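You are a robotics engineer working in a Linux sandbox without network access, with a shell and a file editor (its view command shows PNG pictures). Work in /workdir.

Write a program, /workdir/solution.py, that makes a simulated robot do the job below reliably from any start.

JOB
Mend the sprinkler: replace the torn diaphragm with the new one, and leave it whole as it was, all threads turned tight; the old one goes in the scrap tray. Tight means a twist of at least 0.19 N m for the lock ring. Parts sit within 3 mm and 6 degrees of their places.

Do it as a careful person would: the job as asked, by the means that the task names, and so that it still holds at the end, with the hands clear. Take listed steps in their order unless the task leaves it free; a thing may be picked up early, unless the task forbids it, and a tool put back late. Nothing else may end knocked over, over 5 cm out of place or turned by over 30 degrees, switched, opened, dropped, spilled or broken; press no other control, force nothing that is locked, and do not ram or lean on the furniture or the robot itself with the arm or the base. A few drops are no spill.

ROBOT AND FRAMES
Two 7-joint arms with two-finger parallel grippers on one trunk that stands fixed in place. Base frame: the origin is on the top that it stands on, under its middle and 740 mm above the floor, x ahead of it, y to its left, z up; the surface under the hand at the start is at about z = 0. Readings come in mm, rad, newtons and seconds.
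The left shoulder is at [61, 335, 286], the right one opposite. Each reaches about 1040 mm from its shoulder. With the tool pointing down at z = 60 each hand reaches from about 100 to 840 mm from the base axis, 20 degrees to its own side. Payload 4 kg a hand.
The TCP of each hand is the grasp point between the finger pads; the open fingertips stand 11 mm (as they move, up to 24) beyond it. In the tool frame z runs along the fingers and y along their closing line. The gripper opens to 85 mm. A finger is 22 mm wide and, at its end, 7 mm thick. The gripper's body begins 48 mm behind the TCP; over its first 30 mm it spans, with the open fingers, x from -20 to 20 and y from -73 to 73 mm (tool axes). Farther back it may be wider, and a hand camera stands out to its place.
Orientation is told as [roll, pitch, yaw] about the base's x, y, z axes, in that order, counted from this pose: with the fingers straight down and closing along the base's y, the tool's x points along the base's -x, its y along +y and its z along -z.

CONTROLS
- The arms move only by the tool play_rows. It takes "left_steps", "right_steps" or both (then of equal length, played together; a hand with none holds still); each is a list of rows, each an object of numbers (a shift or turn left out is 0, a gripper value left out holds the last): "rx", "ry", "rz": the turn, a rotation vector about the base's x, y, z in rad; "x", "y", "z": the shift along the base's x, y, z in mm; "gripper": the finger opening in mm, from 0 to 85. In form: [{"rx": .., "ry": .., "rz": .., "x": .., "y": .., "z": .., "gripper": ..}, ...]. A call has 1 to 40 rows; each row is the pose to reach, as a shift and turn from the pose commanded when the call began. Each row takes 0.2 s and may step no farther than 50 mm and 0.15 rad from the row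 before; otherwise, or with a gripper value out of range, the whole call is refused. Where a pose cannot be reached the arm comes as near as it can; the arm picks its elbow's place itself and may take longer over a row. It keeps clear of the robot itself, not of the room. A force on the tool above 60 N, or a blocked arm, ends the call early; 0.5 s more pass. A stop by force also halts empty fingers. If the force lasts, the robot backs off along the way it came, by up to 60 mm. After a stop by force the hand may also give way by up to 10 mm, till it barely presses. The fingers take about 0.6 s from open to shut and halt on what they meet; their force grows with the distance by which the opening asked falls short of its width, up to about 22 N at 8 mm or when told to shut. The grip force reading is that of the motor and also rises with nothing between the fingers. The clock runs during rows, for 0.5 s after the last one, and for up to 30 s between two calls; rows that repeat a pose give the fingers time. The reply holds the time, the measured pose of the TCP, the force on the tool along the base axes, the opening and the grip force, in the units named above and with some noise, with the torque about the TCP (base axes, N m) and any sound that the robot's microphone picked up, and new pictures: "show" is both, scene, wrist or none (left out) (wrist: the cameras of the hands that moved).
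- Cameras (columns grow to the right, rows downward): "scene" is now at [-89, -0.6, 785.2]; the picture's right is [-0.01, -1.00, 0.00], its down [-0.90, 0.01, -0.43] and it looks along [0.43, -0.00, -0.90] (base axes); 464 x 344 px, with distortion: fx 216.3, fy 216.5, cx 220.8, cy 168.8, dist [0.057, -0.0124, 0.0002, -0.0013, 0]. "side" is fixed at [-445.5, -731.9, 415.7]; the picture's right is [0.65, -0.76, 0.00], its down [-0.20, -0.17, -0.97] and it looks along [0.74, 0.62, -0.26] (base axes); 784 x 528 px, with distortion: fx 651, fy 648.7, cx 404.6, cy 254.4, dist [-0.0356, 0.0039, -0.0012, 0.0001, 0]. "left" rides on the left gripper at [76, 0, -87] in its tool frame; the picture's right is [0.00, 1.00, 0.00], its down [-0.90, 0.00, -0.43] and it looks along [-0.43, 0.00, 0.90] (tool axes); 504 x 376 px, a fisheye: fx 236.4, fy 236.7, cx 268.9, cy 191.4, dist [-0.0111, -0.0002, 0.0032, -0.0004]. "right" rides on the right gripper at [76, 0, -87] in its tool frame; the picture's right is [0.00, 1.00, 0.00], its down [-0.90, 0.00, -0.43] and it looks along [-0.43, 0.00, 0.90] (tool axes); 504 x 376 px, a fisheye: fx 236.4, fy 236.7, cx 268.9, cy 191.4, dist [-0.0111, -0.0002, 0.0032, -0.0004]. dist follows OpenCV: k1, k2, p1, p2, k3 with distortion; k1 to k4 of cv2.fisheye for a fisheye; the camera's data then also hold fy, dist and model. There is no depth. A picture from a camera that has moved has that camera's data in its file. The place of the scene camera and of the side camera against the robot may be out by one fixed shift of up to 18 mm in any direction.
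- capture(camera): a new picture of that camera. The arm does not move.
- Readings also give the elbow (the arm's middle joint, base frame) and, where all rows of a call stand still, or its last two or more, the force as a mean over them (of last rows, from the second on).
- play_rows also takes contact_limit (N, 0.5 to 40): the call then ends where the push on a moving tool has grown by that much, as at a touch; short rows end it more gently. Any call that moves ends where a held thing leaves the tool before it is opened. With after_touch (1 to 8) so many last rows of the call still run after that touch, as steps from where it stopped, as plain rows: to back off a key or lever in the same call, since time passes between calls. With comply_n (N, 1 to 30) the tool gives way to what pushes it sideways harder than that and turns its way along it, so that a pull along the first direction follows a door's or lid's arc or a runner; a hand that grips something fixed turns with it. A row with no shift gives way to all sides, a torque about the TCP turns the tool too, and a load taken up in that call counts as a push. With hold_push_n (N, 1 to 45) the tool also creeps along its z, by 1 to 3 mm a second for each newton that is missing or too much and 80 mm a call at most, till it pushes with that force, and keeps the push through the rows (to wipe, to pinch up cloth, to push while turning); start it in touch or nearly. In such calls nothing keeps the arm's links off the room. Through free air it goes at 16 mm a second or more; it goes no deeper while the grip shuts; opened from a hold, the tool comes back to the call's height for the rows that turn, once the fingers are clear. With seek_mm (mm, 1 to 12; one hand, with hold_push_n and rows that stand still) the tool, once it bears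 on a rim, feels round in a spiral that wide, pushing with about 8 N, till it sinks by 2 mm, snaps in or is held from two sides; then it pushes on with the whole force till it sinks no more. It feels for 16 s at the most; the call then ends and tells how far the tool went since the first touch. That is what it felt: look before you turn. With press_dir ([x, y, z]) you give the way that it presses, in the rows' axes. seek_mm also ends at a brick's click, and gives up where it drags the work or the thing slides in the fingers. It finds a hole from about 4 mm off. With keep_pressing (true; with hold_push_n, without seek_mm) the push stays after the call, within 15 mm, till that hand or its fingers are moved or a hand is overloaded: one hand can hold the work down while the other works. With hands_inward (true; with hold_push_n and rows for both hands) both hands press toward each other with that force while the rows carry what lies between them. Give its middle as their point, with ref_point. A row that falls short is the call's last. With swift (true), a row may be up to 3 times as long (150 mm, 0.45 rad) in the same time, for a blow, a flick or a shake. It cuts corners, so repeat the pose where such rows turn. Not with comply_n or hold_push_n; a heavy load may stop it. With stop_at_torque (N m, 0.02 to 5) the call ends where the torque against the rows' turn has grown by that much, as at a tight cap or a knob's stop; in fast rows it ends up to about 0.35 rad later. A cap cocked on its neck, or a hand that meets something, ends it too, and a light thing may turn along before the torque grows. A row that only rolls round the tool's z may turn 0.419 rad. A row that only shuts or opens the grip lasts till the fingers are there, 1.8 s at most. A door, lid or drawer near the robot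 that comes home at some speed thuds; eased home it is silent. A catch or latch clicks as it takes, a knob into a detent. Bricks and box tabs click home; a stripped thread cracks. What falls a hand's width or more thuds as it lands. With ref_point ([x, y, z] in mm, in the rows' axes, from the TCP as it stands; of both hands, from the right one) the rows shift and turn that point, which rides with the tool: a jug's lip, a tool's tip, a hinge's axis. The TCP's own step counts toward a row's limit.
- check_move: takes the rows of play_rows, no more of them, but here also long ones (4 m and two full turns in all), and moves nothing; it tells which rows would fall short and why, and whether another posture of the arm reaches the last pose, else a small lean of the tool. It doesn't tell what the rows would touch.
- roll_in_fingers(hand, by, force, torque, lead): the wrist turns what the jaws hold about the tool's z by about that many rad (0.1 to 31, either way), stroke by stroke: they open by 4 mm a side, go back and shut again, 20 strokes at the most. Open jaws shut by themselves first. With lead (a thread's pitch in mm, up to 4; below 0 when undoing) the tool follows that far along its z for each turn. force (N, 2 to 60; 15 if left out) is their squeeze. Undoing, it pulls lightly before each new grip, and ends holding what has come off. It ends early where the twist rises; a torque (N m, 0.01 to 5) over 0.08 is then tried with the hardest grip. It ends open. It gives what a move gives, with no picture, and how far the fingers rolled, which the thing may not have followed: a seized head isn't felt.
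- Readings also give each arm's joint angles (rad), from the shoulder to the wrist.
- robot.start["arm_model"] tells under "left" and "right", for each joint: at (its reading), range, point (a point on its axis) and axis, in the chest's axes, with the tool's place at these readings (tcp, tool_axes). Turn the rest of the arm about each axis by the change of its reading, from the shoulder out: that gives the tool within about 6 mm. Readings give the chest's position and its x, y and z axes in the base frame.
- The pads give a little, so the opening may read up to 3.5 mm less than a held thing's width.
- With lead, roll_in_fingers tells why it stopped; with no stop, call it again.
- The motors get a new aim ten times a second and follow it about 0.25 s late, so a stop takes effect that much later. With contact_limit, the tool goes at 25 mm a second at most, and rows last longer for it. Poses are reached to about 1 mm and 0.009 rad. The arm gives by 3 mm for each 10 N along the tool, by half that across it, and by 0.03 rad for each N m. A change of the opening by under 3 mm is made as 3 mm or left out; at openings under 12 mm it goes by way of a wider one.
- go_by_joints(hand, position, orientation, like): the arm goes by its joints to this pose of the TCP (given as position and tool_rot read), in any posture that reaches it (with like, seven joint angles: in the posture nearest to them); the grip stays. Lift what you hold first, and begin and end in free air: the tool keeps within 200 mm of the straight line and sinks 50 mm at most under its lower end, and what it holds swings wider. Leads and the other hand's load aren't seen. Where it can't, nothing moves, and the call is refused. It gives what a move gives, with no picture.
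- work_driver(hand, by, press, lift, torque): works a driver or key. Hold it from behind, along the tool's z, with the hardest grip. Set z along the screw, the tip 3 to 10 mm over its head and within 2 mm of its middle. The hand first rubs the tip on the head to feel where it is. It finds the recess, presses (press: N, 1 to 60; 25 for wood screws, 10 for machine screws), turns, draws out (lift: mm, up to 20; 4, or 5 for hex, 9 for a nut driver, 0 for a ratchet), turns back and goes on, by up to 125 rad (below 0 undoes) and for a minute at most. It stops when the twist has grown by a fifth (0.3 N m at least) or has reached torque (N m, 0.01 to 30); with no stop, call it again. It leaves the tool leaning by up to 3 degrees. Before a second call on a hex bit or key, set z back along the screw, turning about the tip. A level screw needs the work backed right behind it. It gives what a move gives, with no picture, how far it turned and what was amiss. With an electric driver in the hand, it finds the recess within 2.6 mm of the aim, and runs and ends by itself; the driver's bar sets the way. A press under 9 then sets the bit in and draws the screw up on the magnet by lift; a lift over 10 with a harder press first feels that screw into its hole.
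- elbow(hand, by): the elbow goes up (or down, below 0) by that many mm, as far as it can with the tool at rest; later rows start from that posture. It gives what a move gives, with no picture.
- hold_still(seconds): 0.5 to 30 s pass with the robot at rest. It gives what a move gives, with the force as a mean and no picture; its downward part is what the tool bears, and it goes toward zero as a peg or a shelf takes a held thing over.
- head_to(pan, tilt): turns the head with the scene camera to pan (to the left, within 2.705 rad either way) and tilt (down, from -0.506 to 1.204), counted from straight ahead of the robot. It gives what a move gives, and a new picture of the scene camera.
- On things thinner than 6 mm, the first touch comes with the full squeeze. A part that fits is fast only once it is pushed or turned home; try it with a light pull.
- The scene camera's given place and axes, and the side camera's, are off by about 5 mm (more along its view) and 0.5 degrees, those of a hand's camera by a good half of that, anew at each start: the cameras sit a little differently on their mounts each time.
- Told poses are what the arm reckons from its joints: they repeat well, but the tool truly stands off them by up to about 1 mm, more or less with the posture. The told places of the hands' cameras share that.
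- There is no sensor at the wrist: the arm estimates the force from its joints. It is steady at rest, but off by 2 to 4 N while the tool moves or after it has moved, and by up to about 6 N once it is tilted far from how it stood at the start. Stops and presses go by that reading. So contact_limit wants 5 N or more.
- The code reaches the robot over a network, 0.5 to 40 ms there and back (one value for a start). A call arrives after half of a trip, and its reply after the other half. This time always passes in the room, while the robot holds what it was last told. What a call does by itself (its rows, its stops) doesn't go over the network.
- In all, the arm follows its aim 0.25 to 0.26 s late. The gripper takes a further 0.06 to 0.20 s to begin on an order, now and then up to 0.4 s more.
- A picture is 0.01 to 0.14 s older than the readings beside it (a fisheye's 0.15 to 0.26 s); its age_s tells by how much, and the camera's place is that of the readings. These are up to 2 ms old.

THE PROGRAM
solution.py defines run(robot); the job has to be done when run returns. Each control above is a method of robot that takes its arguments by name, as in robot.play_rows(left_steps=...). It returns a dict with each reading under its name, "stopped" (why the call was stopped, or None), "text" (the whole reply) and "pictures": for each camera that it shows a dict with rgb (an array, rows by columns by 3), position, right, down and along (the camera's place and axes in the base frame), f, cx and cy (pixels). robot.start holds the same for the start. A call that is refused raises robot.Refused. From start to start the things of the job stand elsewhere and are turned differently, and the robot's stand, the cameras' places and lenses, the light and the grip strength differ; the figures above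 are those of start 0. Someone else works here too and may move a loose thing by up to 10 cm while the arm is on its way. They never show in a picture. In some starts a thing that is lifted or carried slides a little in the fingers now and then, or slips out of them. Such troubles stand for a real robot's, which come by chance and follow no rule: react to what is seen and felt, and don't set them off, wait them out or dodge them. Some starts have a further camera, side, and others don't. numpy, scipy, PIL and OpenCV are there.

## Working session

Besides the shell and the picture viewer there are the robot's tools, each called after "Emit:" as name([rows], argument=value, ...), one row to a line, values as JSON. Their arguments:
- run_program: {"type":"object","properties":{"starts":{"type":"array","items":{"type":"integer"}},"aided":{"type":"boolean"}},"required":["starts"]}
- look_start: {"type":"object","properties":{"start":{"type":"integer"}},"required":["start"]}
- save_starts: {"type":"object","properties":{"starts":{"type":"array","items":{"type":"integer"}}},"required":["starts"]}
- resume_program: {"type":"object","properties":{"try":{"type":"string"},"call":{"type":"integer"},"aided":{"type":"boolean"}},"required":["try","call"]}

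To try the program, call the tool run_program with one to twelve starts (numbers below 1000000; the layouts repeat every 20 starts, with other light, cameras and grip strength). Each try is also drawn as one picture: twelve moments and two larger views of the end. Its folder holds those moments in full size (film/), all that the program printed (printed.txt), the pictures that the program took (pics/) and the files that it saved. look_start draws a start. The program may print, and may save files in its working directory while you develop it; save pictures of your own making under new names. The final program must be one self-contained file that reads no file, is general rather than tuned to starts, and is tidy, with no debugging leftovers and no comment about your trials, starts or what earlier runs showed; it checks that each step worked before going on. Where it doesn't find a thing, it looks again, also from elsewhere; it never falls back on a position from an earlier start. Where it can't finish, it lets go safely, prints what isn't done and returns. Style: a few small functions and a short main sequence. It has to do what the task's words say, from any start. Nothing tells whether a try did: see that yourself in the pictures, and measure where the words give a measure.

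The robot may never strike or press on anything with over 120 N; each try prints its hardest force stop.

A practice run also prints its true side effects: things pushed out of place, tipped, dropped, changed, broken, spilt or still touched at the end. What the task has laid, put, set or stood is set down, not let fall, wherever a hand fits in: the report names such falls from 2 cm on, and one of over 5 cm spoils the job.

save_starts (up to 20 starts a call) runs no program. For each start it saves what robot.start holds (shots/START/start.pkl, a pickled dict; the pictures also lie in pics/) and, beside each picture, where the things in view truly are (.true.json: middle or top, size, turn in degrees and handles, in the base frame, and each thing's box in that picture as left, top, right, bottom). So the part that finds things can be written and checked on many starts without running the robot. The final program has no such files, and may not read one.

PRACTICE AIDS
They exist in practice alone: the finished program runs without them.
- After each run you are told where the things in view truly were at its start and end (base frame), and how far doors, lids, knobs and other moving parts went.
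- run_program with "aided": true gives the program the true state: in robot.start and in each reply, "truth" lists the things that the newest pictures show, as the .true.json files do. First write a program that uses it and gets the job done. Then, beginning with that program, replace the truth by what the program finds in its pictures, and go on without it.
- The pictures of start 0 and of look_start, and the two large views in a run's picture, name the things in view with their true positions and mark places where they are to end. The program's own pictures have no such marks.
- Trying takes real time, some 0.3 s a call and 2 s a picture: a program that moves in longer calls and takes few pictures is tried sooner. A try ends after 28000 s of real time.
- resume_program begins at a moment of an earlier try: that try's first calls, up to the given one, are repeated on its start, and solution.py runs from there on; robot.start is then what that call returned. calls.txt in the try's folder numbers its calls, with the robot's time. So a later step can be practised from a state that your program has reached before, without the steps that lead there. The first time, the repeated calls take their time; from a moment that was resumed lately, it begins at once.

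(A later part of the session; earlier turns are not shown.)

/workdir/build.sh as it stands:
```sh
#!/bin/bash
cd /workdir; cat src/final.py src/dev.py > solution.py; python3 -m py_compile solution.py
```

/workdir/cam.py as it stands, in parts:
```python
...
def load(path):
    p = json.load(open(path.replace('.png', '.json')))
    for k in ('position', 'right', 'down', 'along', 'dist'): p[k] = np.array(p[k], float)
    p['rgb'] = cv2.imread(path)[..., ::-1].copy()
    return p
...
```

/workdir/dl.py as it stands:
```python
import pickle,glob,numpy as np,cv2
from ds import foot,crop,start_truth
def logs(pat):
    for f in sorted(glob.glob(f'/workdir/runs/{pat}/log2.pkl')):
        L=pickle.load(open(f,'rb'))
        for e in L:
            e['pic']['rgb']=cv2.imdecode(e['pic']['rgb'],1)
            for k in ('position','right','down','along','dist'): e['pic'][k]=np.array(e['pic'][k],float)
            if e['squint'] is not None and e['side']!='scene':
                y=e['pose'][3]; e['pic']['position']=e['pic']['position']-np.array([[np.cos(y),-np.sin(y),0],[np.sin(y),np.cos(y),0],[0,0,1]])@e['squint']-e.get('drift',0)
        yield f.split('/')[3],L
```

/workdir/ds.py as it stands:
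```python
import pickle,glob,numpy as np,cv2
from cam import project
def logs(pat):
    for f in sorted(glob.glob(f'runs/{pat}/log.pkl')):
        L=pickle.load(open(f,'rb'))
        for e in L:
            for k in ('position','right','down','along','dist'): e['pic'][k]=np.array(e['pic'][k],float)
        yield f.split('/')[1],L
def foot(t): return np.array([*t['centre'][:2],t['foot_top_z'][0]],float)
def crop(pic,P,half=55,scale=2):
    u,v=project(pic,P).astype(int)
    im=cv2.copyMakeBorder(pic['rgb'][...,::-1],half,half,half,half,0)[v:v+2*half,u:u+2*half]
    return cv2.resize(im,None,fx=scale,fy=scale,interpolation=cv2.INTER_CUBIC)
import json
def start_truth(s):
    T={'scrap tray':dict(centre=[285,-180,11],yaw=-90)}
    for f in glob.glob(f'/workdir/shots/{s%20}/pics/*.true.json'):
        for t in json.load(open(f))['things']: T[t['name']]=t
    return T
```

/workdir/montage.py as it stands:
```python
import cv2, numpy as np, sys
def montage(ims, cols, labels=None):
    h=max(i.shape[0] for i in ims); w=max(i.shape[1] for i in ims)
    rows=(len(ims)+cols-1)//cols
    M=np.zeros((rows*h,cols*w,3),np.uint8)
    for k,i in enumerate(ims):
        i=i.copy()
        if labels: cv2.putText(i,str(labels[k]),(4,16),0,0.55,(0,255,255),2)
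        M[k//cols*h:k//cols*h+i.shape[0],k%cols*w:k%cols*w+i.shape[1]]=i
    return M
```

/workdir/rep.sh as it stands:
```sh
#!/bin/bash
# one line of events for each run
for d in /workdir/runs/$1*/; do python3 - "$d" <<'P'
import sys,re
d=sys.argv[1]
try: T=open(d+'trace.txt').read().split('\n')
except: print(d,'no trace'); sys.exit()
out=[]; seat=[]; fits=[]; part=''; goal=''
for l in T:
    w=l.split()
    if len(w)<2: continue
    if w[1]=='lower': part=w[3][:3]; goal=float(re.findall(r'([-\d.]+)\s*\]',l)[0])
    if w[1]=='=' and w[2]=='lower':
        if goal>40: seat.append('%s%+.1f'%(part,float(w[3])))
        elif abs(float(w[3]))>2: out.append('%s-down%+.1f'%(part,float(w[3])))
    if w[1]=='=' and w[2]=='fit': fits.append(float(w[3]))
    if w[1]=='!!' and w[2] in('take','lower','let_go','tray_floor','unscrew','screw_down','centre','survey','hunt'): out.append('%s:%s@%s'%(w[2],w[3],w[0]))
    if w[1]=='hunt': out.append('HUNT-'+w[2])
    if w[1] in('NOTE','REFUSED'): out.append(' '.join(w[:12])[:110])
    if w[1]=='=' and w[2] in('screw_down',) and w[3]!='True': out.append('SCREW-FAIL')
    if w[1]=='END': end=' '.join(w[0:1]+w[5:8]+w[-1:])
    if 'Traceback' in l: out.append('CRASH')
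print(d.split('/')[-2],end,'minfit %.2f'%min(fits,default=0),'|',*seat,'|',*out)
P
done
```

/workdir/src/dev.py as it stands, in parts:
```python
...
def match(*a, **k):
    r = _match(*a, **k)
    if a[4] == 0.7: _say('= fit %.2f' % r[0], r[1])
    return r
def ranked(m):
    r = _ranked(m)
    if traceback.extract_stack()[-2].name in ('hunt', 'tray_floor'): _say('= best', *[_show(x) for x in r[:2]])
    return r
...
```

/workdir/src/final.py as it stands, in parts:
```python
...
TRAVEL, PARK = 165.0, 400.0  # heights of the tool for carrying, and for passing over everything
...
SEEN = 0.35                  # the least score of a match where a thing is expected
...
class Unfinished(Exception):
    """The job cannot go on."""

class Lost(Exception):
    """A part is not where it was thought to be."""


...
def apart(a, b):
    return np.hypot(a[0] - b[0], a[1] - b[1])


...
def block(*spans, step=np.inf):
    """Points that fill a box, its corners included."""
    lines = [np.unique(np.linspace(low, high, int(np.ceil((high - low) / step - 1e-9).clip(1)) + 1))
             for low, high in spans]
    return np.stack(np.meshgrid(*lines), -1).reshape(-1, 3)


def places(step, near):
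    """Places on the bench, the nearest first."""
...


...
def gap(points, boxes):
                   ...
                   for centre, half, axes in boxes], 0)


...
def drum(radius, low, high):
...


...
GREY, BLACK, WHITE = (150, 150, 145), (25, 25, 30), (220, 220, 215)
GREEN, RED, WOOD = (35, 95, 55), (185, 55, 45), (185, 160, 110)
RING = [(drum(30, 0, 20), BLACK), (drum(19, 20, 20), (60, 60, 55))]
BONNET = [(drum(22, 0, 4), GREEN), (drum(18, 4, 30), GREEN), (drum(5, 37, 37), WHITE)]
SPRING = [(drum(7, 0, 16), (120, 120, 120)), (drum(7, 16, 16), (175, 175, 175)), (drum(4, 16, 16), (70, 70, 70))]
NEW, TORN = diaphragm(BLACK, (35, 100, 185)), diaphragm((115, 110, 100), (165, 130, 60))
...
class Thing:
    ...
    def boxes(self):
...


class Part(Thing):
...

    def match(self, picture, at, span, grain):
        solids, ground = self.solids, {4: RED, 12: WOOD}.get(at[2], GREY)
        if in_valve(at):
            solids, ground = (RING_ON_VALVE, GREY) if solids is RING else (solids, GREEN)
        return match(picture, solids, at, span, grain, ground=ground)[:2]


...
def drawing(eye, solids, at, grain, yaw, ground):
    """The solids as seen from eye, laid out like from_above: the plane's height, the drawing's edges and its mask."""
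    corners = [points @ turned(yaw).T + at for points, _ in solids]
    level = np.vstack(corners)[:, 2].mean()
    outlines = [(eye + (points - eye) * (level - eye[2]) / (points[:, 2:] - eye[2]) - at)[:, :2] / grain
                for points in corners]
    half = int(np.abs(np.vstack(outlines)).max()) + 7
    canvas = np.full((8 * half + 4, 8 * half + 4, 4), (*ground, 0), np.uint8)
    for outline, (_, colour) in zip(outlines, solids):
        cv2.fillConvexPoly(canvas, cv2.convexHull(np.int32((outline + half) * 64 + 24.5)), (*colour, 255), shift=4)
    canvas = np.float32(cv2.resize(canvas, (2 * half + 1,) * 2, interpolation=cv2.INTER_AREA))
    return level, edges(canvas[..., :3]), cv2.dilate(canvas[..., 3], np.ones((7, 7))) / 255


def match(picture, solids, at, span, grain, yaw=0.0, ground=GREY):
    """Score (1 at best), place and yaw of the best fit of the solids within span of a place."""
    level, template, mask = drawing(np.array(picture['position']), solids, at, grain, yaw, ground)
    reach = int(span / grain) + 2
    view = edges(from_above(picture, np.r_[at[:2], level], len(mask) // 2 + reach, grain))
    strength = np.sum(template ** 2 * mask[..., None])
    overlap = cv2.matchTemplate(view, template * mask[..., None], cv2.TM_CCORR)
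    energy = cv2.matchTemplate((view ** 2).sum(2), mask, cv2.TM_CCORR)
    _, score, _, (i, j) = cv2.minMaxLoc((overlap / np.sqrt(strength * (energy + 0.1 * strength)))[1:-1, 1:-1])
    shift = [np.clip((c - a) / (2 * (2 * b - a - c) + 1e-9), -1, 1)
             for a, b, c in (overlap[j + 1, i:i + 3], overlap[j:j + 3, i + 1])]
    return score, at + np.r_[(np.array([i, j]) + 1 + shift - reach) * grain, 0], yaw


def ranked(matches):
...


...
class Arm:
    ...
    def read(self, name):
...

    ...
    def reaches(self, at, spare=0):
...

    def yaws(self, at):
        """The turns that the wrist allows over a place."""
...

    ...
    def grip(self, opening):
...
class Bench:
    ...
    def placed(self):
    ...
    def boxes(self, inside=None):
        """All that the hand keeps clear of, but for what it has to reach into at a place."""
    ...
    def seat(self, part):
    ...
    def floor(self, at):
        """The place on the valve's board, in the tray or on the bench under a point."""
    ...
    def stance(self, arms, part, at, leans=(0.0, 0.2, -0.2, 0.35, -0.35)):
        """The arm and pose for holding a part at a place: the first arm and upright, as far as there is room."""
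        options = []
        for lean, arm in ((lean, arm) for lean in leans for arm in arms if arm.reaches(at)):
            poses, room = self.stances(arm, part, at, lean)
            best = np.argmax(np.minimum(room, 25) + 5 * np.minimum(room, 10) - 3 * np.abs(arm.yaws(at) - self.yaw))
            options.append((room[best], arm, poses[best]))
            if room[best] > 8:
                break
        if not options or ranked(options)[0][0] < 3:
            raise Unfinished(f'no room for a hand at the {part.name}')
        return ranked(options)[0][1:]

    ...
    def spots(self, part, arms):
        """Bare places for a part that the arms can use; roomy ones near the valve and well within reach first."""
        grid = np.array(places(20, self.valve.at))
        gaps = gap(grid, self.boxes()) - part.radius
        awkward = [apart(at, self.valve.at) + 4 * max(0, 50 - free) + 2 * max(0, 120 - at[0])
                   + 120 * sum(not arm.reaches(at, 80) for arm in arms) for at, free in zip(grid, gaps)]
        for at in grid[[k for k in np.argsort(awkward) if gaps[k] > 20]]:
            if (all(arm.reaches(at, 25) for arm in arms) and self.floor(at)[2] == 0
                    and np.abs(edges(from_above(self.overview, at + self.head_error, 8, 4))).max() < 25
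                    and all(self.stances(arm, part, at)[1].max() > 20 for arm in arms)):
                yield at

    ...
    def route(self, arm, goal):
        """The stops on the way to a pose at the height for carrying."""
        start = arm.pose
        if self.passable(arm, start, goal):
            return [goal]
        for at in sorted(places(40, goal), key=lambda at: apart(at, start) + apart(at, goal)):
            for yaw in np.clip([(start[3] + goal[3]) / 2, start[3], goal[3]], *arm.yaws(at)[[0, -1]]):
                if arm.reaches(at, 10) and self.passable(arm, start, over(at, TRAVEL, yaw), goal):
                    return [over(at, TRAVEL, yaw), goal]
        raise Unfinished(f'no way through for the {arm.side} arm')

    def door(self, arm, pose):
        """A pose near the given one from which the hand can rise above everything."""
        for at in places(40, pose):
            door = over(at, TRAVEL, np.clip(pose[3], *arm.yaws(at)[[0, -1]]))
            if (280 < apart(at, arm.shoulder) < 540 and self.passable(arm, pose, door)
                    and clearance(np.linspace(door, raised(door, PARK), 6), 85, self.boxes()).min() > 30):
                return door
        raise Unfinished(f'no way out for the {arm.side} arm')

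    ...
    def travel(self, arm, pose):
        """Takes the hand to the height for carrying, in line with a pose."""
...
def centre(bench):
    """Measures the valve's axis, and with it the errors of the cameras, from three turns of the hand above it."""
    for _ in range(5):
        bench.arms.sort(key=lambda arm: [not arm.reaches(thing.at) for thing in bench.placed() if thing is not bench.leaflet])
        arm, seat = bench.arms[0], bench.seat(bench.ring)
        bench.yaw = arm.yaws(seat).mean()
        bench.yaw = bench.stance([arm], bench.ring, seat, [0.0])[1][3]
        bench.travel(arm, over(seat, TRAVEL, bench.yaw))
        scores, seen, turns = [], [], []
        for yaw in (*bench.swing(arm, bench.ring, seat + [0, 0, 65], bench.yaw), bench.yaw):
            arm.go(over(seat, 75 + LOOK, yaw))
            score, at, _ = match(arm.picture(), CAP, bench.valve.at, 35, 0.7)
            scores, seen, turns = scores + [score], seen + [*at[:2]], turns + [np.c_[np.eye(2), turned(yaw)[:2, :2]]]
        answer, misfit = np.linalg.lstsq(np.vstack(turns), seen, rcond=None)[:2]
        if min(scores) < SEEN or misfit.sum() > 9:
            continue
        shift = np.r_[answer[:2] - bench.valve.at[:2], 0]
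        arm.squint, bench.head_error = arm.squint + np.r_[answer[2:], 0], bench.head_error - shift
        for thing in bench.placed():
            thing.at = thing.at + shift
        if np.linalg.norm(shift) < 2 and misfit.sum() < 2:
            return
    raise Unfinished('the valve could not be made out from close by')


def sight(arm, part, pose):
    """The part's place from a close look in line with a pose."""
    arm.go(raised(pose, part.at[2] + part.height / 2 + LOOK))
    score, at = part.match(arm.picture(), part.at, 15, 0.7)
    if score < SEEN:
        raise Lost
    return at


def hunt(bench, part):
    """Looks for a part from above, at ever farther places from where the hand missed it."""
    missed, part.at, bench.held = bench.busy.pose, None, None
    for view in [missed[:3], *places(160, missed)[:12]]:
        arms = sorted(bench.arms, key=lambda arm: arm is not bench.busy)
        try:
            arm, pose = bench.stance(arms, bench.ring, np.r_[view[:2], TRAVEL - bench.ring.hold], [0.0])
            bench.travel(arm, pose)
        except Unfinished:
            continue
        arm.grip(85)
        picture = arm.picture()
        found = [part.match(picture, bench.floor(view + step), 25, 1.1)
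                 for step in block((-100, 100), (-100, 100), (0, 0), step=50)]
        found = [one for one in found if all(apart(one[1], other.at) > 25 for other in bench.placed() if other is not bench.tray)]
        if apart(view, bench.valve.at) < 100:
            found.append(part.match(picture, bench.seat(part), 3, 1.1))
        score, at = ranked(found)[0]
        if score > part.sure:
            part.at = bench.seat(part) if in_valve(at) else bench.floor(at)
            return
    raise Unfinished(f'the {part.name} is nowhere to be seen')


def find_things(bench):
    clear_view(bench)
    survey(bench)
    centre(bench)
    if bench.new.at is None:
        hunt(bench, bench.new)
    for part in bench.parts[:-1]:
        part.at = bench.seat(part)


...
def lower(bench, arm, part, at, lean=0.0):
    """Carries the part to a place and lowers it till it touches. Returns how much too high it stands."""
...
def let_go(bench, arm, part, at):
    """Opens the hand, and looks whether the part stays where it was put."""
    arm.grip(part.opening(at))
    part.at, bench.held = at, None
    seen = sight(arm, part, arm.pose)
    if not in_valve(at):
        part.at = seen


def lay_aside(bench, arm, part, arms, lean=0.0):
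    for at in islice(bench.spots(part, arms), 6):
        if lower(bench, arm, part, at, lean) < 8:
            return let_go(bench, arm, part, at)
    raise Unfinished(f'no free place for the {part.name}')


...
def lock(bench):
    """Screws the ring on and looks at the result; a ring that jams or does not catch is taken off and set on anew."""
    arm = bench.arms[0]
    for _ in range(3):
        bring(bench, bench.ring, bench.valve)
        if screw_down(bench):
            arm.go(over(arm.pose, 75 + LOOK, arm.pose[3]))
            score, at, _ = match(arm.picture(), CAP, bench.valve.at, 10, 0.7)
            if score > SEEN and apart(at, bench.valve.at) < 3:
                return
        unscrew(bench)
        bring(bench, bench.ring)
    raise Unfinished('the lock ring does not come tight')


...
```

```bash
cd /workdir; ./rep.sh 021 | cut -c1-700; sed -n '/ lock $/,$p' runs/021_start0/trace.txt | grep -v "best" | sed 's/dia.*rin/rin/; s/torn.*//' | cut -c1-150 | head -50; tail -22 runs/021_start18/trace.txt | cut -c1-170
```

```text
021_start0 545.1 [159.83 19.73 0. left minfit 0.04 | new+2.4 spr-1.8 bon-0.6 | let_go:Lost@185.5 HUNT-lock take:Lost@392.7 HUNT-lock take:Lost@407.0 HUNT-lock take:Lost@421.8 HUNT-lock take:Lost@437.9 HUNT-lock take:Lost@452.8 HUNT-lock take:Lost@467.5 HUNT-lock take:Lost@482.0 HUNT-lock take:Lost@496.8 HUNT-lock take:Lost@511.6 HUNT-lock take:Lost@526.8 HUNT-lock
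021_start12 573.9 [210.2 19.87 0. left minfit 0.45 | new+0.0 spr-2.7 bon+0.2 loc-3.3 |
021_start16 614.0 [109.89 20.03 0. left minfit 0.47 | new+0.0 spr-0.7 bon+0.1 loc+0.0 | take:Lost@419.8 HUNT-lock
021_start18 284.6 [109.24 -30.16 0. left minfit 0.45 | | lower:Unfinished@254.4 lower:Unfinished@263.1
021_start4 508.8 [260.06 120.26 0. left minfit 0.37 | new+0.1 spr-2.5 bon-0.5 loc+0.1 |
021_start7 531.3 [159.98 70.52 0. left minfit 0.44 | new+0.6 spr-2.9 bon-0.6 loc+0.0 |
 382.9 lock 
 382.9   bring  lock ring valve
 382.9     take  lock ring (left,right)
 382.9       = swing (0.41,2.21)
 383.8       VIA [159.8   19.9  165.     0.98   0.     0.  ] [240.   -80.   165.     0.98   0.     0.  ] [ 420.74 -159.05  165.      2.21    0.      0
 390.8       sight left lock ring [ 420.74 -159.05   22.      2.21    0.      0.  ]
 392.7         PIC 19 #247 left rin[421, -160, 0] 
 392.7         = fit 0.29 [ 420.36 -162.61    0.  ]
 392.7       !! sight Lost 
 392.7     !! take Lost 
 392.7     hunt  lock ring
 399.4       PIC 20 #253 left rin[421, -160, 0] 
 399.4     take  lock ring (left,right)
 399.4       = swing (0.41,2.21)
 405.1       sight left lock ring [ 420.81 -159.16   22.      2.21    0.      0.  ]
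 407.0         PIC 21 #260 left rin[471, -228, 0] 
 407.0         = fit 0.04 [ 435.03 -166.76    0.  ]
 407.0       !! sight Lost 
 407.0     !! take Lost 
 407.0     hunt  lock ring
 413.7       PIC 22 #266 left rin[471, -228, 0] 
 413.7     take  lock ring (left,right)
 413.7       = swing (-0.49,2.51)
 419.8       sight left lock ring [ 468.48 -224.07   22.      2.51    0.      0.  ]
 421.8         PIC 23 #273 left rin[471, -228, 0] 
 421.8         = fit 0.26 [ 472.62 -229.14    0.  ]
 421.8       !! sight Lost 
 421.8     !! take Lost 
 421.8     hunt  lock ring
 430.1       PIC 24 #279 left rin[471, -228, 0] 
 430.1     take  lock ring (left,right)
 430.1       = swing (-0.49,2.51)
 435.9       sight left lock ring [ 470.96 -227.01   22.     -0.49    0.      0.  ]
 437.9         PIC 25 #286 left rin[471, -228, 0] 
 437.9         = fit 0.33 [ 470.27 -226.38    0.  ]
 437.9       !! sight Lost 
 437.9     !! take Lost 
 437.9     hunt  lock ring
 444.8       PIC 26 #292 left rin[471, -228, 0] 
 444.8     take  lock ring (left,right)
 444.8       = swing (-0.49,2.51)
 450.8       sight left lock ring [ 471.13 -226.91   22.     -0.49    0.      0.  ]
 452.8         PIC 27 #299 left rin[471, -228, 0] 
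 452.8         = fit 0.32 [ 470.05 -226.53    0.  ]
 452.8       !! sight Lost 
 452.8     !! take Lost 
 452.8     hunt  lock ring
 459.6       PIC 28 #305 left rin[471, -228, 0] 
 459.6     take  lock ring (left,right)
 459.6       = swing (-0.49,2.51)
 236.1       sight left lock ring [ 360.3  -220.4    22.3     2.52    0.      0.  ]
 238.0         PIC 7 #149 left dia[-5, -208, 0] bon[110, -30, 61] rin[361, -220, 0] tra[235, -230, 0]
 238.0         = fit 0.67 [ 360.88 -220.55    0.  ]
 238.0       = sight [ 360.88 -220.55    0.  ]
 238.0 bring  bonnet
 238.0   take  bonnet (left,right)
 239.0     VIA [ 360.55 -220.05  165.      2.52    0.      0.  ] [ 280.   -240.    165.      2.91    0.      0.  ] [109.24 -30.16 165.     2.91   0.     0.  ]
 249.1     . #156 [10]   [109.3 -30.2  96. ] yaw 2.906 w 47.9 F [0.5 0.6 1. ] Tz 0.15
 252.9   = take (left,0.00)
 252.9   lay_aside  left bonnet (left) 0.00
 252.9     lower  left bonnet [600.  20.   0.] 0.00
 254.4     !! lower Unfinished no way through for the left arm
 254.4   !! lay_aside Unfinished no way through for the left arm
 254.4 !! bring Unfinished no way through for the left arm
 254.4 leave 
 254.4   lay_aside  left bonnet (left)
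 254.4     lower  left bonnet [600.  20.   0.] 0.00
 263.1     !! lower Unfinished no way through for the left arm
 263.1   !! lay_aside Unfinished no way through for the left arm
 274.1   . #162 [6]  STOP the force on the tool  [109.1 -30.2  95.6] yaw 2.906 w 35.0 F [-1.4  1.4  1.6] Tz 0.02
 276.1   = door [120.   -40.   165.     2.91   0.     0.  ]
 284.6 END cpu 27 valve [109.24 -30.16   0.  ] squint [array([-4.08,  0.46,  0.  ]), array([0., 0., 0.])] left
```

```bash
cd /workdir && grep -h POSTURE runs/021*/trace.txt | sed 's/  */ /g' | cut -c1-150 | shuf -n 16 --random-source=solution.py; grep -c POSTURE runs/021*/trace.txt; grep -A14 twist_home runs/021_start16/trace.txt | cut -c1-130 | head -30
```

```text
 313.5 POSTURE 0.61 [ 1. 0.17 0.23 2.21 -0.05 0.77 0.36] [ 0.47 0.2 -0.38 2.19 0.1 0.77 0.19] left
 305.9 POSTURE 0.89 [ 0.36 0.58 -1.29 2.08 0.68 1. 0.15] [ 0.93 0.27 -0.39 2.09 0.14 0.81 0.75] left
 195.1 POSTURE 0.64 [ 0.35 0.49 -1.04 2.02 0.52 0.93 -0.25] [ 0.79 0.31 -0.41 2.03 0.16 0.83 0.13] left
 268.0 POSTURE 1.01 [ 0.35 0.97 -1.38 1.74 0.63 1.28 1.52] [ 0.83 0.53 -0.38 1.76 -0.11 1.1 2.27] left
 389.6 POSTURE 0.51 [ 1.28 0.14 0.09 2.24 -0.02 0.76 0.32] [ 0.83 0.17 -0.41 2.23 0.1 0.76 0.18] left
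 374.6 POSTURE 0.62 [ 0.48 0.42 -1.02 2.08 0.47 0.88 0.39] [ 0.93 0.27 -0.4 2.09 0.14 0.81 0.75] left
 354.9 POSTURE 0.47 [ 1.25 0.14 0.05 2.24 -0.01 0.76 0.32] [ 0.83 0.17 -0.41 2.23 0.1 0.76 0.19] left
 320.9 POSTURE 0.67 [ 0.51 0.17 0.28 2.3 -0.38 0.36 0.59] [-0.08 0.2 -0.39 2.28 -0.01 0.34 0.23] right
 343.7 POSTURE 0.62 [ 0.05 0.33 -1.03 2.18 0.38 0.83 -0.87] [ 0.54 0.2 -0.41 2.19 0.11 0.78 -0.57] left
 340.9 POSTURE 0.47 [ 0.58 0.37 -0.86 2.08 0.37 0.85 0.51] [ 0.93 0.27 -0.4 2.09 0.15 0.81 0.74] left
 284.5 POSTURE 0.80 [ 1.69 0.68 0.43 1.4 -0.3 1.12 -1.87] [ 1.24 0.7 -0.36 1.37 0.25 1.12 -2.29] left
 377.6 POSTURE 0.43 [ 0.85 0.17 0.06 2.2 -0.01 0.78 0.32] [ 0.48 0.2 -0.37 2.19 0.1 0.78 0.19] left
 369.1 POSTURE 0.49 [ 0.44 0.43 -0.9 2.02 0.43 0.89 -0.15] [ 0.79 0.31 -0.41 2.04 0.17 0.83 0.12] left
 249.9 POSTURE 0.69 [ 0.45 0.46 -1.09 2.08 0.53 0.92 0.33] [ 0.92 0.27 -0.4 2.09 0.14 0.81 0.75] left
 409.4 POSTURE 0.44 [0.84 0.17 0.03 2.2 0. 0.77 0.3 ] [ 0.45 0.2 -0.41 2.19 0.12 0.78 0.16] left
 232.9 POSTURE 0.42 [ 0.14 0.42 -0.87 2.02 0.41 0.88 2.11] [ 0.45 0.32 -0.45 2.02 0.19 0.84 2.35] left
runs/021_start0/trace.txt:6
runs/021_start12/trace.txt:6
runs/021_start16/trace.txt:1
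runs/021_start18/trace.txt:0
runs/021_start4/trace.txt:4
runs/021_start7/trace.txt:2
 598.6     twist_home left [109.89  20.03  58.  ] 2.93
 599.4       . #424    [110.6  19.9  71.8] yaw 2.964 w 59.6 F [ 2.6  0.4 -0.9] Tz 0.17
 600.1       . #425    [110.6  19.9  71.7] yaw 2.950 w 59.6 F [ 2.5  0.6 -1.4] Tz 0.42
 600.8       . #426    [110.1  19.9  71.7] yaw 2.934 w 59.6 F [ 1.5  0.3 -1.3] Tz 0.53
 600.8     = twist_home True
 602.1     . #427 72.0   [110.1  19.9  71.7] yaw 2.917 w 72.0 F [-0.1 -0.1 -1.3] Tz -0.05
 602.1   = screw_down True
 604.1   PIC 23 #430 left dia[110, 20, 58] bon[110, 20, 61] rin[110, 20, 50] torn[235, -181, 4] tra[235, -181, 0]
 604.1   = fit 0.58 [110.    20.09   0.  ]
 604.1 leave 
 606.0   = door [120.   40.  165.    2.9   0.    0. ]
 614.0 END cpu 15 valve [109.89  20.03   0.  ] squint [array([-2.06, -0.24,  0.  ]), array([0., 0., 0.])] left
```

```bash
cd /workdir && python3 - <<'E'
import pickle,re,glob,numpy as np
from scipy.spatial.transform import Rotation
S=pickle.load(open('shots/0/start.pkl','rb'))
def fk(side,q):
    m={k:np.array(v) for k,v in S['arm_model'][side].items()}; R=np.eye(3); t=np.zeros(3)
    for a,p,x in zip(m['axis'],m['point'],q-m['at']):
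        P=R@p+t; R=R@Rotation.from_rotvec(a*x).as_matrix(); t=P-R@p
    return R@m['tcp']+t
o=[]
for f in glob.glob('runs/021*/trace.txt'):
    for l in open(f):
        if 'POSTURE' in l:
            a,b=[np.array(x.split(),float) for x in re.findall(r'\[(.*?)\]',l)]; s=l.split()[-1]
            o.append((np.abs(a-b).max().round(2),(fk(s,(a+b)/2)-fk(s,a)).round().tolist()))
print(sorted(o))
from dl import *
from montage import montage
ims=[]
for n,L in logs('021_start0'):
    for k in (7,19,23,25): ims.append(crop(L[k]['pic'],foot(L[k]['truth']['lock ring'])+[0,0,10],70,2))
    ims.append(crop(L[20]['pic'],foot(L[20]['truth']['lock ring'])+[0,0,10],70,2))
for n,L in logs('021_start[147]*'):
    e=[e for e in L if e['tag']=='let_go/sight'][0]; ims.append(crop(e['pic'],foot(e['truth']['lock ring'])+[0,0,10],70,2))
cv2.imwrite('v/a.png',montage(ims,5))
E
grep -B12 "lower -3.3" runs/021_start12/trace.txt | sed 's/dia.*rin/rin/; s/torn.*//' | cut -c1-140;  grep -B9 -A3 "lower 2.40" runs/021_start0/trace.txt | sed 's/spr.*//; s/bon.*//' | cut -c1-140
```

```text
[(np.float64(0.42), [-2.0, 1.0, -2.0]), (np.float64(0.42), [-2.0, 3.0, -4.0]), (np.float64(0.43), [-1.0, 1.0, -2.0]), (np.float64(0.44), [-0.0, 3.0, -2.0]), (np.float64(0.46), [-1.0, 3.0, -3.0]), (np.float64(0.46), [2.0, 2.0, -2.0]), (np.float64(0.49), [-4.0, 5.0, -7.0]), (np.float64(0.49), [-2.0, 6.0, -5.0]), (np.float64(0.5), [1.0, 2.0, -2.0]), (np.float64(0.55), [-6.0, 4.0, -8.0]), (np.float64(0.61), [-1.0, 0.0, -2.0]), (np.float64(0.62), [-3.0, 3.0, -5.0]), (np.float64(0.62), [-3.0, 7.0, -7.0]), (np.float64(0.63), [-5.0, 5.0, -7.0]), (np.float64(0.67), [-4.0, -1.0, -5.0]), (np.float64(0.69), [-3.0, 8.0, -8.0]), (np.float64(0.79), [-1.0, 12.0, -15.0]), (np.float64(0.9), [-6.0, 18.0, -16.0]), (np.float64(1.0), [-24.0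, 27.0, -21.0])]
 443.8 lock 
 443.8   bring  lock ring valve
 443.8     take  lock ring (left,right)
 443.8       = swing (2.26,3.91)
 449.8       sight left lock ring [ 199.9  -240.     22.      2.26    0.      0.  ]
 451.7         PIC 21 #276 left rin[200, -240, 0] 
 451.7         = fit 0.70 [ 200.26 -240.28    0.  ]
 451.7       = sight [ 200.26 -240.28    0.  ]
 454.6       . #278 [10]   [ 200.1 -240.3   21.8] yaw 2.264 w 84.8 F [ 0.9 -2.1 -2.8] Tz -0.07
 464.9     = take (left,0.00)
 464.9     lower  left lock ring [210.2   19.87  58.  ]
 476.4       . #290 [6]  STOP the force on the tool  [210.1  20.4  76.7] yaw 1.721 w 58.8 F [ 5.1  1.  -3.9] Tz -0.06
 476.4     = lower -3.30
 285.5     sight left new diaphragm [ 128.48 -203.49   29.5     3.8     0.      0.  ]
 287.4       PIC 13 #170 left dia[126, -205, 0] 
 287.4       = fit 0.60 [ 125.26 -206.42    0.  ]
 287.4     = sight [ 125.26 -206.42    0.  ]
 290.3     . #172 [10]   [ 125.4 -206.8   29.6] yaw -2.489 w 35.5 F [-0.8  1.4  0.9] Tz 0.22
 297.5   = take (left,0.00)
 297.5   lower  left new diaphragm [159.83  19.73  58.  ]
 305.9     POSTURE 0.89 [ 0.36  0.58 -1.29  2.08  0.68  1.    0.15] [ 0.93  0.27 -0.39  2.09  0.14  0.81  0.75] left
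 310.8     . #184 [6]  STOP the force on the tool  [160.2  20.6  89.9] yaw 0.977 w 12.7 F [0.8 2.4 2.4] Tz 0.03
 310.8   = lower 2.40
 310.8   let_go  left new diaphragm [159.83  19.73  58.  ]
 312.1     sight left new diaphragm [160.2   20.6   89.9    0.98  -0.     0.  ]
 314.1       PIC 14 #188 left dia[160, 20, 58] 
```

View /workdir/v/a.png

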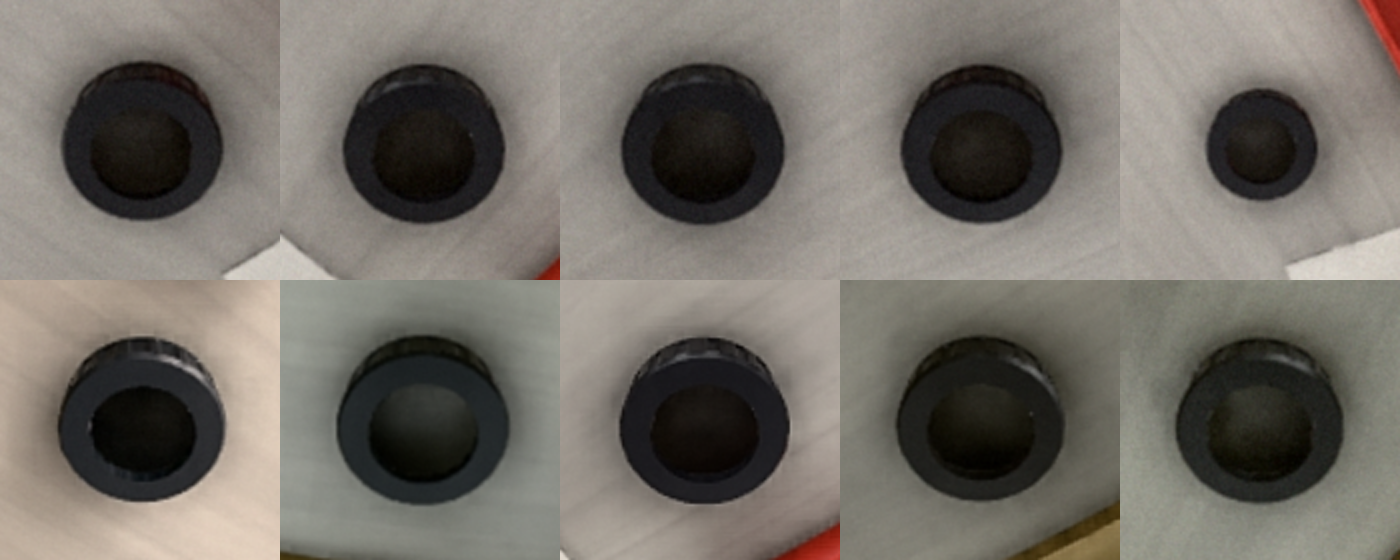

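```bash
cd /workdir && cat > t12.py <<'E'
import ds,dl,collections,sys
exec(open('src/final.py').read())
np.set_printoptions(precision=2,suppress=True,linewidth=200)
N={'lock ring':'ring','valve bonnet':'bonnet','valve spring':'spring','diaphragm':'new','torn diaphragm':'torn'}
D=collections.defaultdict(list)
for n,L in dl.logs('02[0-9]*'):
    for e in L:
        if e['side']=='scene' or e['pose'][4]>.05: continue
        for k,t in e['truth'].items():
            if k in N and t['tilt']<3:
                f=ds.foot(t); d=np.hypot(*(f-e['pose'][:3])[:2])
                if f[2]<2 and 'sight' in e['tag'] and d<8: D[N[k],'close'].append((e['pic'],f))
                if f[2]<2 and e['tag'].endswith('hunt') and d<125: D[N[k],'far'].append((e['pic'],f))
for n,L in ds.logs('01[78]*'):
    for e in L:
        if e['tag']=='hover' and e['part'] in e['truth'] and not e['pose'][4]:
            f=ds.foot(e['truth'][e['part']])
            if f[2]<2: D[N[e['part']],'far'].append((e['pic'],f))
def ev(name,sol,label=''):
    out=''
    for kind,gs in (('close',(0.7,1.0,1.3)),('far',(1.1,1.5))):
        for g in gs:
            r=[match(p,sol,f,8,g) for p,f in D[name,kind]]
            s=np.array([x[0] for x in r]); e=np.array([np.linalg.norm(x[1]-f) for x,(p,f) in zip(r,D[name,kind])])
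            out+=' | %s%.1f %.2f/%.2f e%.1f'%(kind[0],g,s.min(),s.mean(),e.mean())
    print(name,label,out)
if __name__=='__main__':
    print({k:len(v) for k,v in D.items()})
    ev('ring',RING); ev('ring',[(drum(30,0,20),(45,45,50)),(drum(19,20,20),(25,25,22))],'darkhole'); ev('ring',[(drum(30,0,20),(40,40,42))],'plain');ev('ring',[(drum(29.3,0,20),(40,40,42))],'29.3')
    ev('ring',[(drum(34,0,0),(125,125,120)),(drum(29.5,0,20),(40,40,42))],'halo')
    ev('bonnet',BONNET); ev('new',NEW); ev('spring',SPRING)
    for halo in (120,135):
      for top in (160,190):
        for r in (4,5):
          ev('spring',[(drum(10,0,0),(halo,)*3),(drum(7,0,16),(145,)*3),(drum(7,16,16),(top,)*3),(drum(r,14,14),(60,)*3)],(halo,top,r))
E
python3 t12.py
```

```text
{('ring', 'close'): 24, ('bonnet', 'close'): 14, ('spring', 'close'): 15, ('new', 'close'): 17, ('spring', 'far'): 12, ('ring', 'far'): 23, ('new', 'far'): 17, ('bonnet', 'far'): 13}
ring   | c0.7 0.27/0.51 e1.2 | c1.0 0.46/0.60 e0.9 | c1.3 0.60/0.67 e0.8 | f1.1 0.60/0.66 e2.5 | f1.5 0.66/0.72 e2.4
ring darkhole  | c0.7 0.29/0.56 e1.2 | c1.0 0.47/0.65 e0.8 | c1.3 0.61/0.72 e0.7 | f1.1 0.63/0.72 e2.5 | f1.5 0.74/0.78 e2.5
ring plain  | c0.7 0.27/0.54 e1.3 | c1.0 0.46/0.64 e0.9 | c1.3 0.60/0.71 e0.8 | f1.1 0.63/0.70 e2.5 | f1.5 0.74/0.77 e2.5
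ring 29.3  | c0.7 0.44/0.59 e0.7 | c1.0 0.63/0.68 e0.6 | c1.3 0.64/0.74 e0.6 | f1.1 0.70/0.78 e2.6 | f1.5 0.71/0.80 e2.5
ring halo  | c0.7 0.39/0.61 e1.0 | c1.0 0.57/0.69 e0.7 | c1.3 0.68/0.75 e0.6 | f1.1 0.72/0.76 e2.6 | f1.5 0.75/0.80 e2.6
bonnet   | c0.7 0.63/0.74 e0.9 | c1.0 0.76/0.82 e0.9 | c1.3 0.81/0.85 e0.9 | f1.1 0.74/0.84 e3.8 | f1.5 0.75/0.86 e3.8
new   | c0.7 0.60/0.76 e1.3 | c1.0 0.76/0.84 e1.3 | c1.3 0.84/0.88 e1.4 | f1.1 0.82/0.86 e3.5 | f1.5 0.87/0.90 e3.5
spring   | c0.7 0.37/0.55 e1.9 | c1.0 0.51/0.66 e2.1 | c1.3 0.60/0.70 e2.3 | f1.1 0.48/0.73 e3.8 | f1.5 0.51/0.75 e4.1
spring (120, 160, 4)  | c0.7 0.50/0.60 e1.0 | c1.0 0.60/0.70 e1.2 | c1.3 0.64/0.73 e1.3 | f1.1 0.42/0.74 e3.9 | f1.5 0.41/0.77 e4.0
spring (120, 160, 5)  | c0.7 0.47/0.53 e1.2 | c1.0 0.54/0.63 e1.3 | c1.3 0.56/0.67 e1.5 | f1.1 0.37/0.71 e3.9 | f1.5 0.38/0.74 e4.2
spring (120, 190, 4)  | c0.7 0.45/0.58 e1.1 | c1.0 0.57/0.68 e1.2 | c1.3 0.64/0.72 e1.3 | f1.1 0.45/0.69 e3.8 | f1.5 0.44/0.71 e3.9
spring (120, 190, 5)  | c0.7 0.50/0.55 e1.3 | c1.0 0.56/0.66 e1.3 | c1.3 0.58/0.70 e1.4 | f1.1 0.40/0.71 e3.9 | f1.5 0.40/0.75 e4.1
spring (135, 160, 4)  | c0.7 0.47/0.60 e1.1 | c1.0 0.60/0.70 e1.2 | c1.3 0.63/0.73 e1.4 | f1.1 0.43/0.76 e3.9 | f1.5 0.41/0.77 e4.1
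spring (135, 160, 5)  | c0.7 0.47/0.53 e1.3 | c1.0 0.52/0.62 e1.3 | c1.3 0.55/0.65 e1.5 | f1.1 0.39/0.71 e4.0 | f1.5 0.38/0.73 e4.2
spring (135, 190, 4)  | c0.7 0.43/0.58 e1.1 | c1.0 0.55/0.68 e1.2 | c1.3 0.63/0.72 e1.3 | f1.1 0.45/0.71 e3.8 | f1.5 0.43/0.72 e3.9
spring (135, 190, 5)  | c0.7 0.49/0.54 e1.3 | c1.0 0.55/0.65 e1.3 | c1.3 0.57/0.69 e1.4 | f1.1 0.41/0.72 e3.9 | f1.5 0.40/0.75 e4.1
```

```bash
cd /workdir && python3 - <<'E'
s=open('src/final.py').read()
def rep(a,b,n=1):
    global s
    assert s.count(a)==n,(s.count(a),a)
    s=s.replace(a,b)
rep("RING = [(drum(30, 0, 20), BLACK), (drum(19, 20, 20), (60, 60, 55))]","RING = [(drum(29.5, 0, 20), (45, 45, 50)), (drum(19, 20, 20), BLACK)]")
rep("SPRING = [(drum(7, 0, 16), (120, 120, 120)), (drum(7, 16, 16), (175, 175, 175)), (drum(4, 16, 16), (70, 70, 70))]",
    "SPRING = [(drum(10, 0, 0), (130,) * 3), (drum(7, 0, 16), (145,) * 3), (drum(7, 16, 16), (165,) * 3),\n          (drum(4, 14, 14), (60,) * 3)]")
rep("def match(picture, solids, at, span, grain, yaw=0.0, ground=GREY):","def match(picture, solids, at, span, grain=1.2, yaw=0.0, ground=GREY):")
rep("def match(self, picture, at, span, grain):","def match(self, picture, at, span):")
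rep("match(picture, solids, at, span, grain, ground=ground)","match(picture, solids, at, span, ground=ground)")
rep(", 35, 0.7)",", 35)"); rep(", 15, 0.7)",", 15)"); rep(", 10, 0.7)",", 10)"); rep(", 25, 1.1)",", 25)"); rep(", 3, 1.1)",", 3)")
open('src/final.py','w').write(s)
s=open('src/dev.py').read()
rep("if a[4] == 0.7:","if len(a) == 4 and a[3] in (35, 15, 10):")
open('src/dev.py','w').write(s)
E
cat > t13.py <<'E'
import ds,dl,collections,sys
src=open('src/final.py').read().replace("np.ones((7, 7))","np.ones((M[0],)*2)").replace(".max()) + 7",".max()) + M[0]//2+4").replace("0.1 * strength","M[1] * strength")
M=[7,.1]
exec(src)
from montage import montage
N={'lock ring':RING,'valve bonnet':BONNET,'valve spring':SPRING,'diaphragm':NEW,'torn diaphragm':TORN}
P=[]
for n,L in dl.logs('02[0-9]*'):
    P+=[(n,e) for e in L if e['tag'].endswith('hunt')][:3]
for n,L in ds.logs('01[78]*'):
    P+=[(n,e) for e in L if e['tag']=='hover' and e['part']=='valve spring' and not e['pose'][4]]
for n,L in dl.logs('019*'):
    P+=[(n,e) for e in L if e['tag'].endswith('hunt')][:8]
print(len(P))
for M[:] in ((7,.1),(15,.1)):
  for k,sol in N.items():
    tr=[];fa=[];ims=[]
    for n,e in P:
        view=e['pose'][:3]*[1,1,0]; feet={q:ds.foot(t) for q,t in e['truth'].items() if q in N}
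        c=[match(e['pic'],sol,view+d,25)[:2] for d in block((-100,100),(-100,100),(0,0),step=50)]
        if k in feet and feet[k][2]<2 and np.abs(feet[k]-view).max()<120: tr.append(max([s for s,p in c if apart(p,feet[k])<14],default=0))
        s,p=max(((s,p) for s,p in c if all(apart(p,f)>25 for f in feet.values())),key=lambda a:a[0]); fa.append(s); ims.append((s,ds.crop(e['pic'],p+[0,0,8],30,2)))
    print(M,k,'true',np.round(sorted(tr)[:7],2),len(tr),'false',np.round(sorted(fa)[-6:],2))
    if k=='valve spring' and M[0]==7: cv2.imwrite('v/a.png',montage([i for s,i in sorted(ims,key=lambda a:-a[0])[:20]],10))
E
python3 t13.py
```

```text
44
[7, 0.1] lock ring true [0.62 0.73 0.74 0.74 0.74 0.75 0.75] 17 false [0.3  0.3  0.39 0.39 0.39 0.5 ]
[7, 0.1] valve bonnet true [0.74 0.76 0.78 0.82 0.82 0.84] 6 false [0.34 0.35 0.35 0.37 0.38 0.42]
[7, 0.1] valve spring true [0.43 0.47 0.56 0.63 0.63 0.73 0.74] 17 false [0.56 0.56 0.58 0.6  0.61 0.66]
[7, 0.1] diaphragm true [0.83 0.86 0.87 0.88 0.88] 5 false [0.35 0.37 0.37 0.37 0.38 0.4 ]
[7, 0.1] torn diaphragm true [] 0 false [0.3  0.33 0.34 0.35 0.36 0.38]
[15, 0.1] lock ring true [0.63 0.71 0.72 0.73 0.74 0.74 0.74] 17 false [0.29 0.29 0.33 0.37 0.37 0.47]
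[15, 0.1] valve bonnet true [0.74 0.74 0.78 0.82 0.82 0.83] 6 false [0.31 0.31 0.32 0.32 0.35 0.4 ]
[15, 0.1] valve spring true [0.42 0.42 0.56 0.61 0.62 0.72 0.73] 17 false [0.5  0.5  0.52 0.54 0.55 0.58]
[15, 0.1] diaphragm true [0.83 0.86 0.87 0.88 0.88] 5 false [0.33 0.33 0.33 0.34 0.35 0.38]
[15, 0.1] torn diaphragm true [] 0 false [0.29 0.3  0.31 0.31 0.34 0.35]
```

View /workdir/v/a.png

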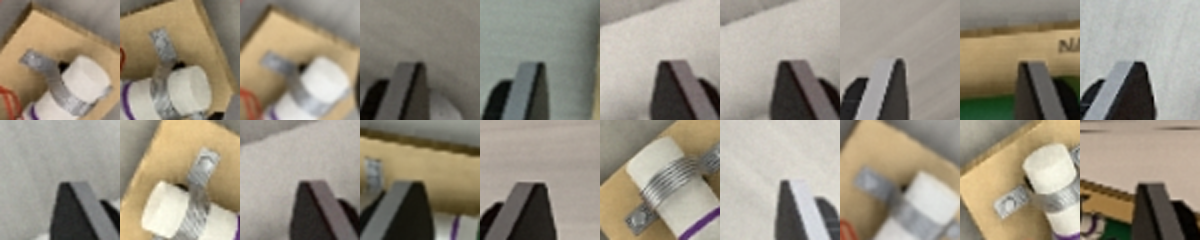

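```bash
cd /workdir && python3 - <<'E'
s=open('src/final.py').read()
def rep(a,b,n=1):
    global s
    assert s.count(a)==n,(s.count(a),a)
    s=s.replace(a,b)
rep("np.ones((7, 7))","np.ones((13, 13))"); rep(".max()) + 7",".max()) + 10")
a=s.index("def hunt(bench"); b=s.index("def find_things")
s=s[:a]+'''def spy(bench, arm, part):
    """The best match for a part in the clear part of a hand's view, away from the things that are accounted for."""
    picture = arm.picture()
    middle = (arm.pose[:3] + picture['position']) / 2
    others = [thing.at for thing in bench.placed() if thing is not bench.tray]
    found = [part.match(picture, bench.floor(middle + step), 25)
             for step in block((-100, 100), (-100, 100), (0, 0), step=50)]
    found = [(score, bench.floor(at)) for score, at in found
             if apart(at, middle) < 125 and all(apart(at, other) > 25 for other in others)]
    if apart(middle, bench.valve.at) < 80:
        found.append(part.match(picture, bench.seat(part), 3))
    return ranked(found + [(0, None)])[0]


def hunt(bench, part):
    """Looks for a part from above, at ever farther places from where the hand missed it."""
    missed, part.at, bench.held = bench.busy.pose, None, None
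    found = [(0, None)]
    for view in [missed, *places(120, missed)[:20]]:
        with suppress(Blocked):
            arms = sorted(bench.arms, key=lambda arm: arm is not bench.busy)
            arm, pose = bench.stance(arms, bench.ring, np.r_[view[:2], TRAVEL - bench.ring.hold], [0.0])
            bench.travel(arm, pose)
            arm.grip(85)
            found = ranked(found + [spy(bench, arm, part)])
        if found[0][0] > part.sure:
            break
    if found[0][0] < SEEN:
        raise Unfinished(f'the {part.name} is nowhere to be seen')
    part.at = found[0][1]


'''+s[b:]
rep('''class Lost(Exception):''','''class Blocked(Unfinished):
    """There is no room for a planned move, so nothing has moved."""


class Lost(Exception):''')
rep("raise Unfinished(f'no room for a hand","raise Blocked(f'no room for a hand")
rep("raise Unfinished(f'no way through","raise Blocked(f'no way through")
rep("raise Unfinished(f'no way out","raise Blocked(f'no way out")
rep('''    for at in islice(bench.spots(part, arms), 6):
        if lower(bench, arm, part, at, lean) < 8:
            return let_go(bench, arm, part, at)
''','''    for at in islice(bench.spots(part, arms), 12):
        with suppress(Blocked):
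            if lower(bench, arm, part, at, lean) < 8:
                return let_go(bench, arm, part, at)
''')
rep('''            if (all(arm.reaches(at, 25) for arm in arms) and self.floor(at)[2] == 0
''','''            if (all(arm.reaches(at, 25) for arm in arms) and self.floor(at)[2] == 0
                    and gap(np.linspace(at, self.valve.at, 30) + [0, 0, TRAVEL], self.leaflet.boxes()).min() > 20
''')
rep("best = np.argmax(np.minimum(room, 25) + 5 * np.minimum(room, 10) - 3 * np.abs(arm.yaws(at) - self.yaw))",
    "best = np.argmax(np.minimum(room, 20) + 5 * np.minimum(room, 10) - 3 * np.abs(arm.yaws(at) - liked))")
rep("        options = []\n","        options, liked = [], part.yaw if at is part.at and part.yaw else self.yaw\n")
rep("    part.at, bench.held = at, None\n","    part.at, part.yaw, bench.held = at, arm.pose[3], None\n")
open('src/final.py','w').write(s)
s=open('src/dev.py').read()
rep("in ('hunt', 'tray_floor')","in ('spy', 'tray_floor')")
open('src/dev.py','w').write(s)
E
./build.sh; python3 t10.py 0 2 12 16 17 18; grep -A14 "screw_down $" runs/021_start12/trace.txt | cut -c1-130 | grep -E "0.42|swing"; grep -A9 twist_home runs/021_start12/trace.txt | cut -c1-120;  grep "0.42\]" runs/021_start12/trace.txt | cut -c1-130
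```

```text
0 left [-1.5  1.5] l:loc[420, -160] via[ 360. -160.    1.] via[ 360. -160.    1.] l:bon[40, -120] l:spr[200, -220] via[ 360.  -160.     1.7] via[ 360. -160.    1.] 3s
2 left [-1.5  1.5] l:loc[280, 20] l:bon[280, 140] l:spr[280, -60] via[ 200.  -160.    -0.1] 2s
12 left [-1.5  1.5] l:loc[200, -240] l:bon[100, -120] l:spr[300, 80] r:new[460, -180] lean0.35 via[ 360. -160.    2.] 3s
16 left [-0.3  0.4] l:loc[240, 20] l:bon[220, -60] l:spr[240, 100] 2s
17 right [-1.5  1.5] r:loc[340, 120] r:bon[100, 160] via[160.  160.    5.7] via[160.  160.    5.7] r:spr[380, 200] via[160. 160.   6.] via[160.  160.    5.7] 2s
18 left [-0.6  0.3] l:loc[360, -220] via[ 280.  -240.     2.7] via[ 280.  -240.     2.7] l:bon[380, 460] l:bon[380, 480] l:bon[400, 480] l:bon[360, 400] l:bon[340, 420] l:bon[360, 420] l:bon[340, 440] l:bon[360, 440] l:bon[320, 460] l:bon[340, 460] l:bon[380, 440] l:bon[360, 460] FAIL no free place for the bonnet 73s
 480.5     = swing (0.23,3.23)
 497.5     . #303 [0.42]   [209.5  19.9  78.7] yaw 0.220 w 59.2 F [-1.5  1.9 -2.5] Tz -0.09
 510.2     . #307 [0.42]   [210.5  19.8  77.1] yaw 0.221 w 60.1 F [-2.   3.3 -1.6] Tz -0.08
 523.1     . #311 [0.42]   [209.6  19.7  75.7] yaw 0.222 w 59.2 F [-1.9  0.9 -1.6] Tz -0.05
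 535.6     . #315 [0.42]   [210.3  20.   74.7] yaw 0.224 w 59.6 F [-0.3  3.2 -1.9] Tz -0.1
 557.6     twist_home left [210.2   19.87  58.  ] 0.23
 558.3       . #324    [211.5  18.7  72.8] yaw 2.475 w 59.2 F [ 5.3 -1.8 -2.4] Tz 0.15
 559.0       . #325    [211.5  18.7  72.7] yaw 2.459 w 59.2 F [ 4.5 -3.1 -1.1] Tz 0.23
 559.7       . #326    [211.5  18.7  72.7] yaw 2.443 w 59.2 F [ 4.4 -3.  -2.3] Tz 0.31
 560.4       . #327    [211.5  18.7  72.7] yaw 2.443 w 59.2 F [ 4.2 -3.6 -2.3] Tz 0.95
 560.4     = twist_home True
 561.9     . #328 72.0   [211.5  18.7  72.7] yaw 2.445 w 72.0 F [ 0.8  1.3 -1.5] Tz -0.07
 561.9   = screw_down True
 563.8   PIC 23 #331 left dia[210, 21, 58] bon[211, 20, 61] rin[210, 20, 50] torn[335, -180, 4] tra[335, -180, 0]
 563.8   = fit 0.64 [210.42  19.75   0.  ]
 563.8 leave 
 565.7   = door [200.   40.  165.    2.4   0.    0. ]
 573.9 END cpu 16 valve [210.2   19.87   0.  ] squint [array([3.52, 1.9 , 0.  ]), array([0., 0., 0.])] left
 497.5     . #303 [0.42]   [209.5  19.9  78.7] yaw 0.220 w 59.2 F [-1.5  1.9 -2.5] Tz -0.09
 510.2     . #307 [0.42]   [210.5  19.8  77.1] yaw 0.221 w 60.1 F [-2.   3.3 -1.6] Tz -0.08
 523.1     . #311 [0.42]   [209.6  19.7  75.7] yaw 0.222 w 59.2 F [-1.9  0.9 -1.6] Tz -0.05
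 535.6     . #315 [0.42]   [210.3  20.   74.7] yaw 0.224 w 59.6 F [-0.3  3.2 -1.9] Tz -0.1
 548.3     . #319 [0.42]   [210.2  19.7  72.8] yaw 0.229 w 60.1 F [ 1.4 -0.6 -0.7] Tz -0.13
 557.6     . #323 [0.42]  STOP the torque grew by the [211.6  18.7  72.7] yaw 2.478 w 59.2 F [ 3.   0.2 -1.6] Tz -0.27
```

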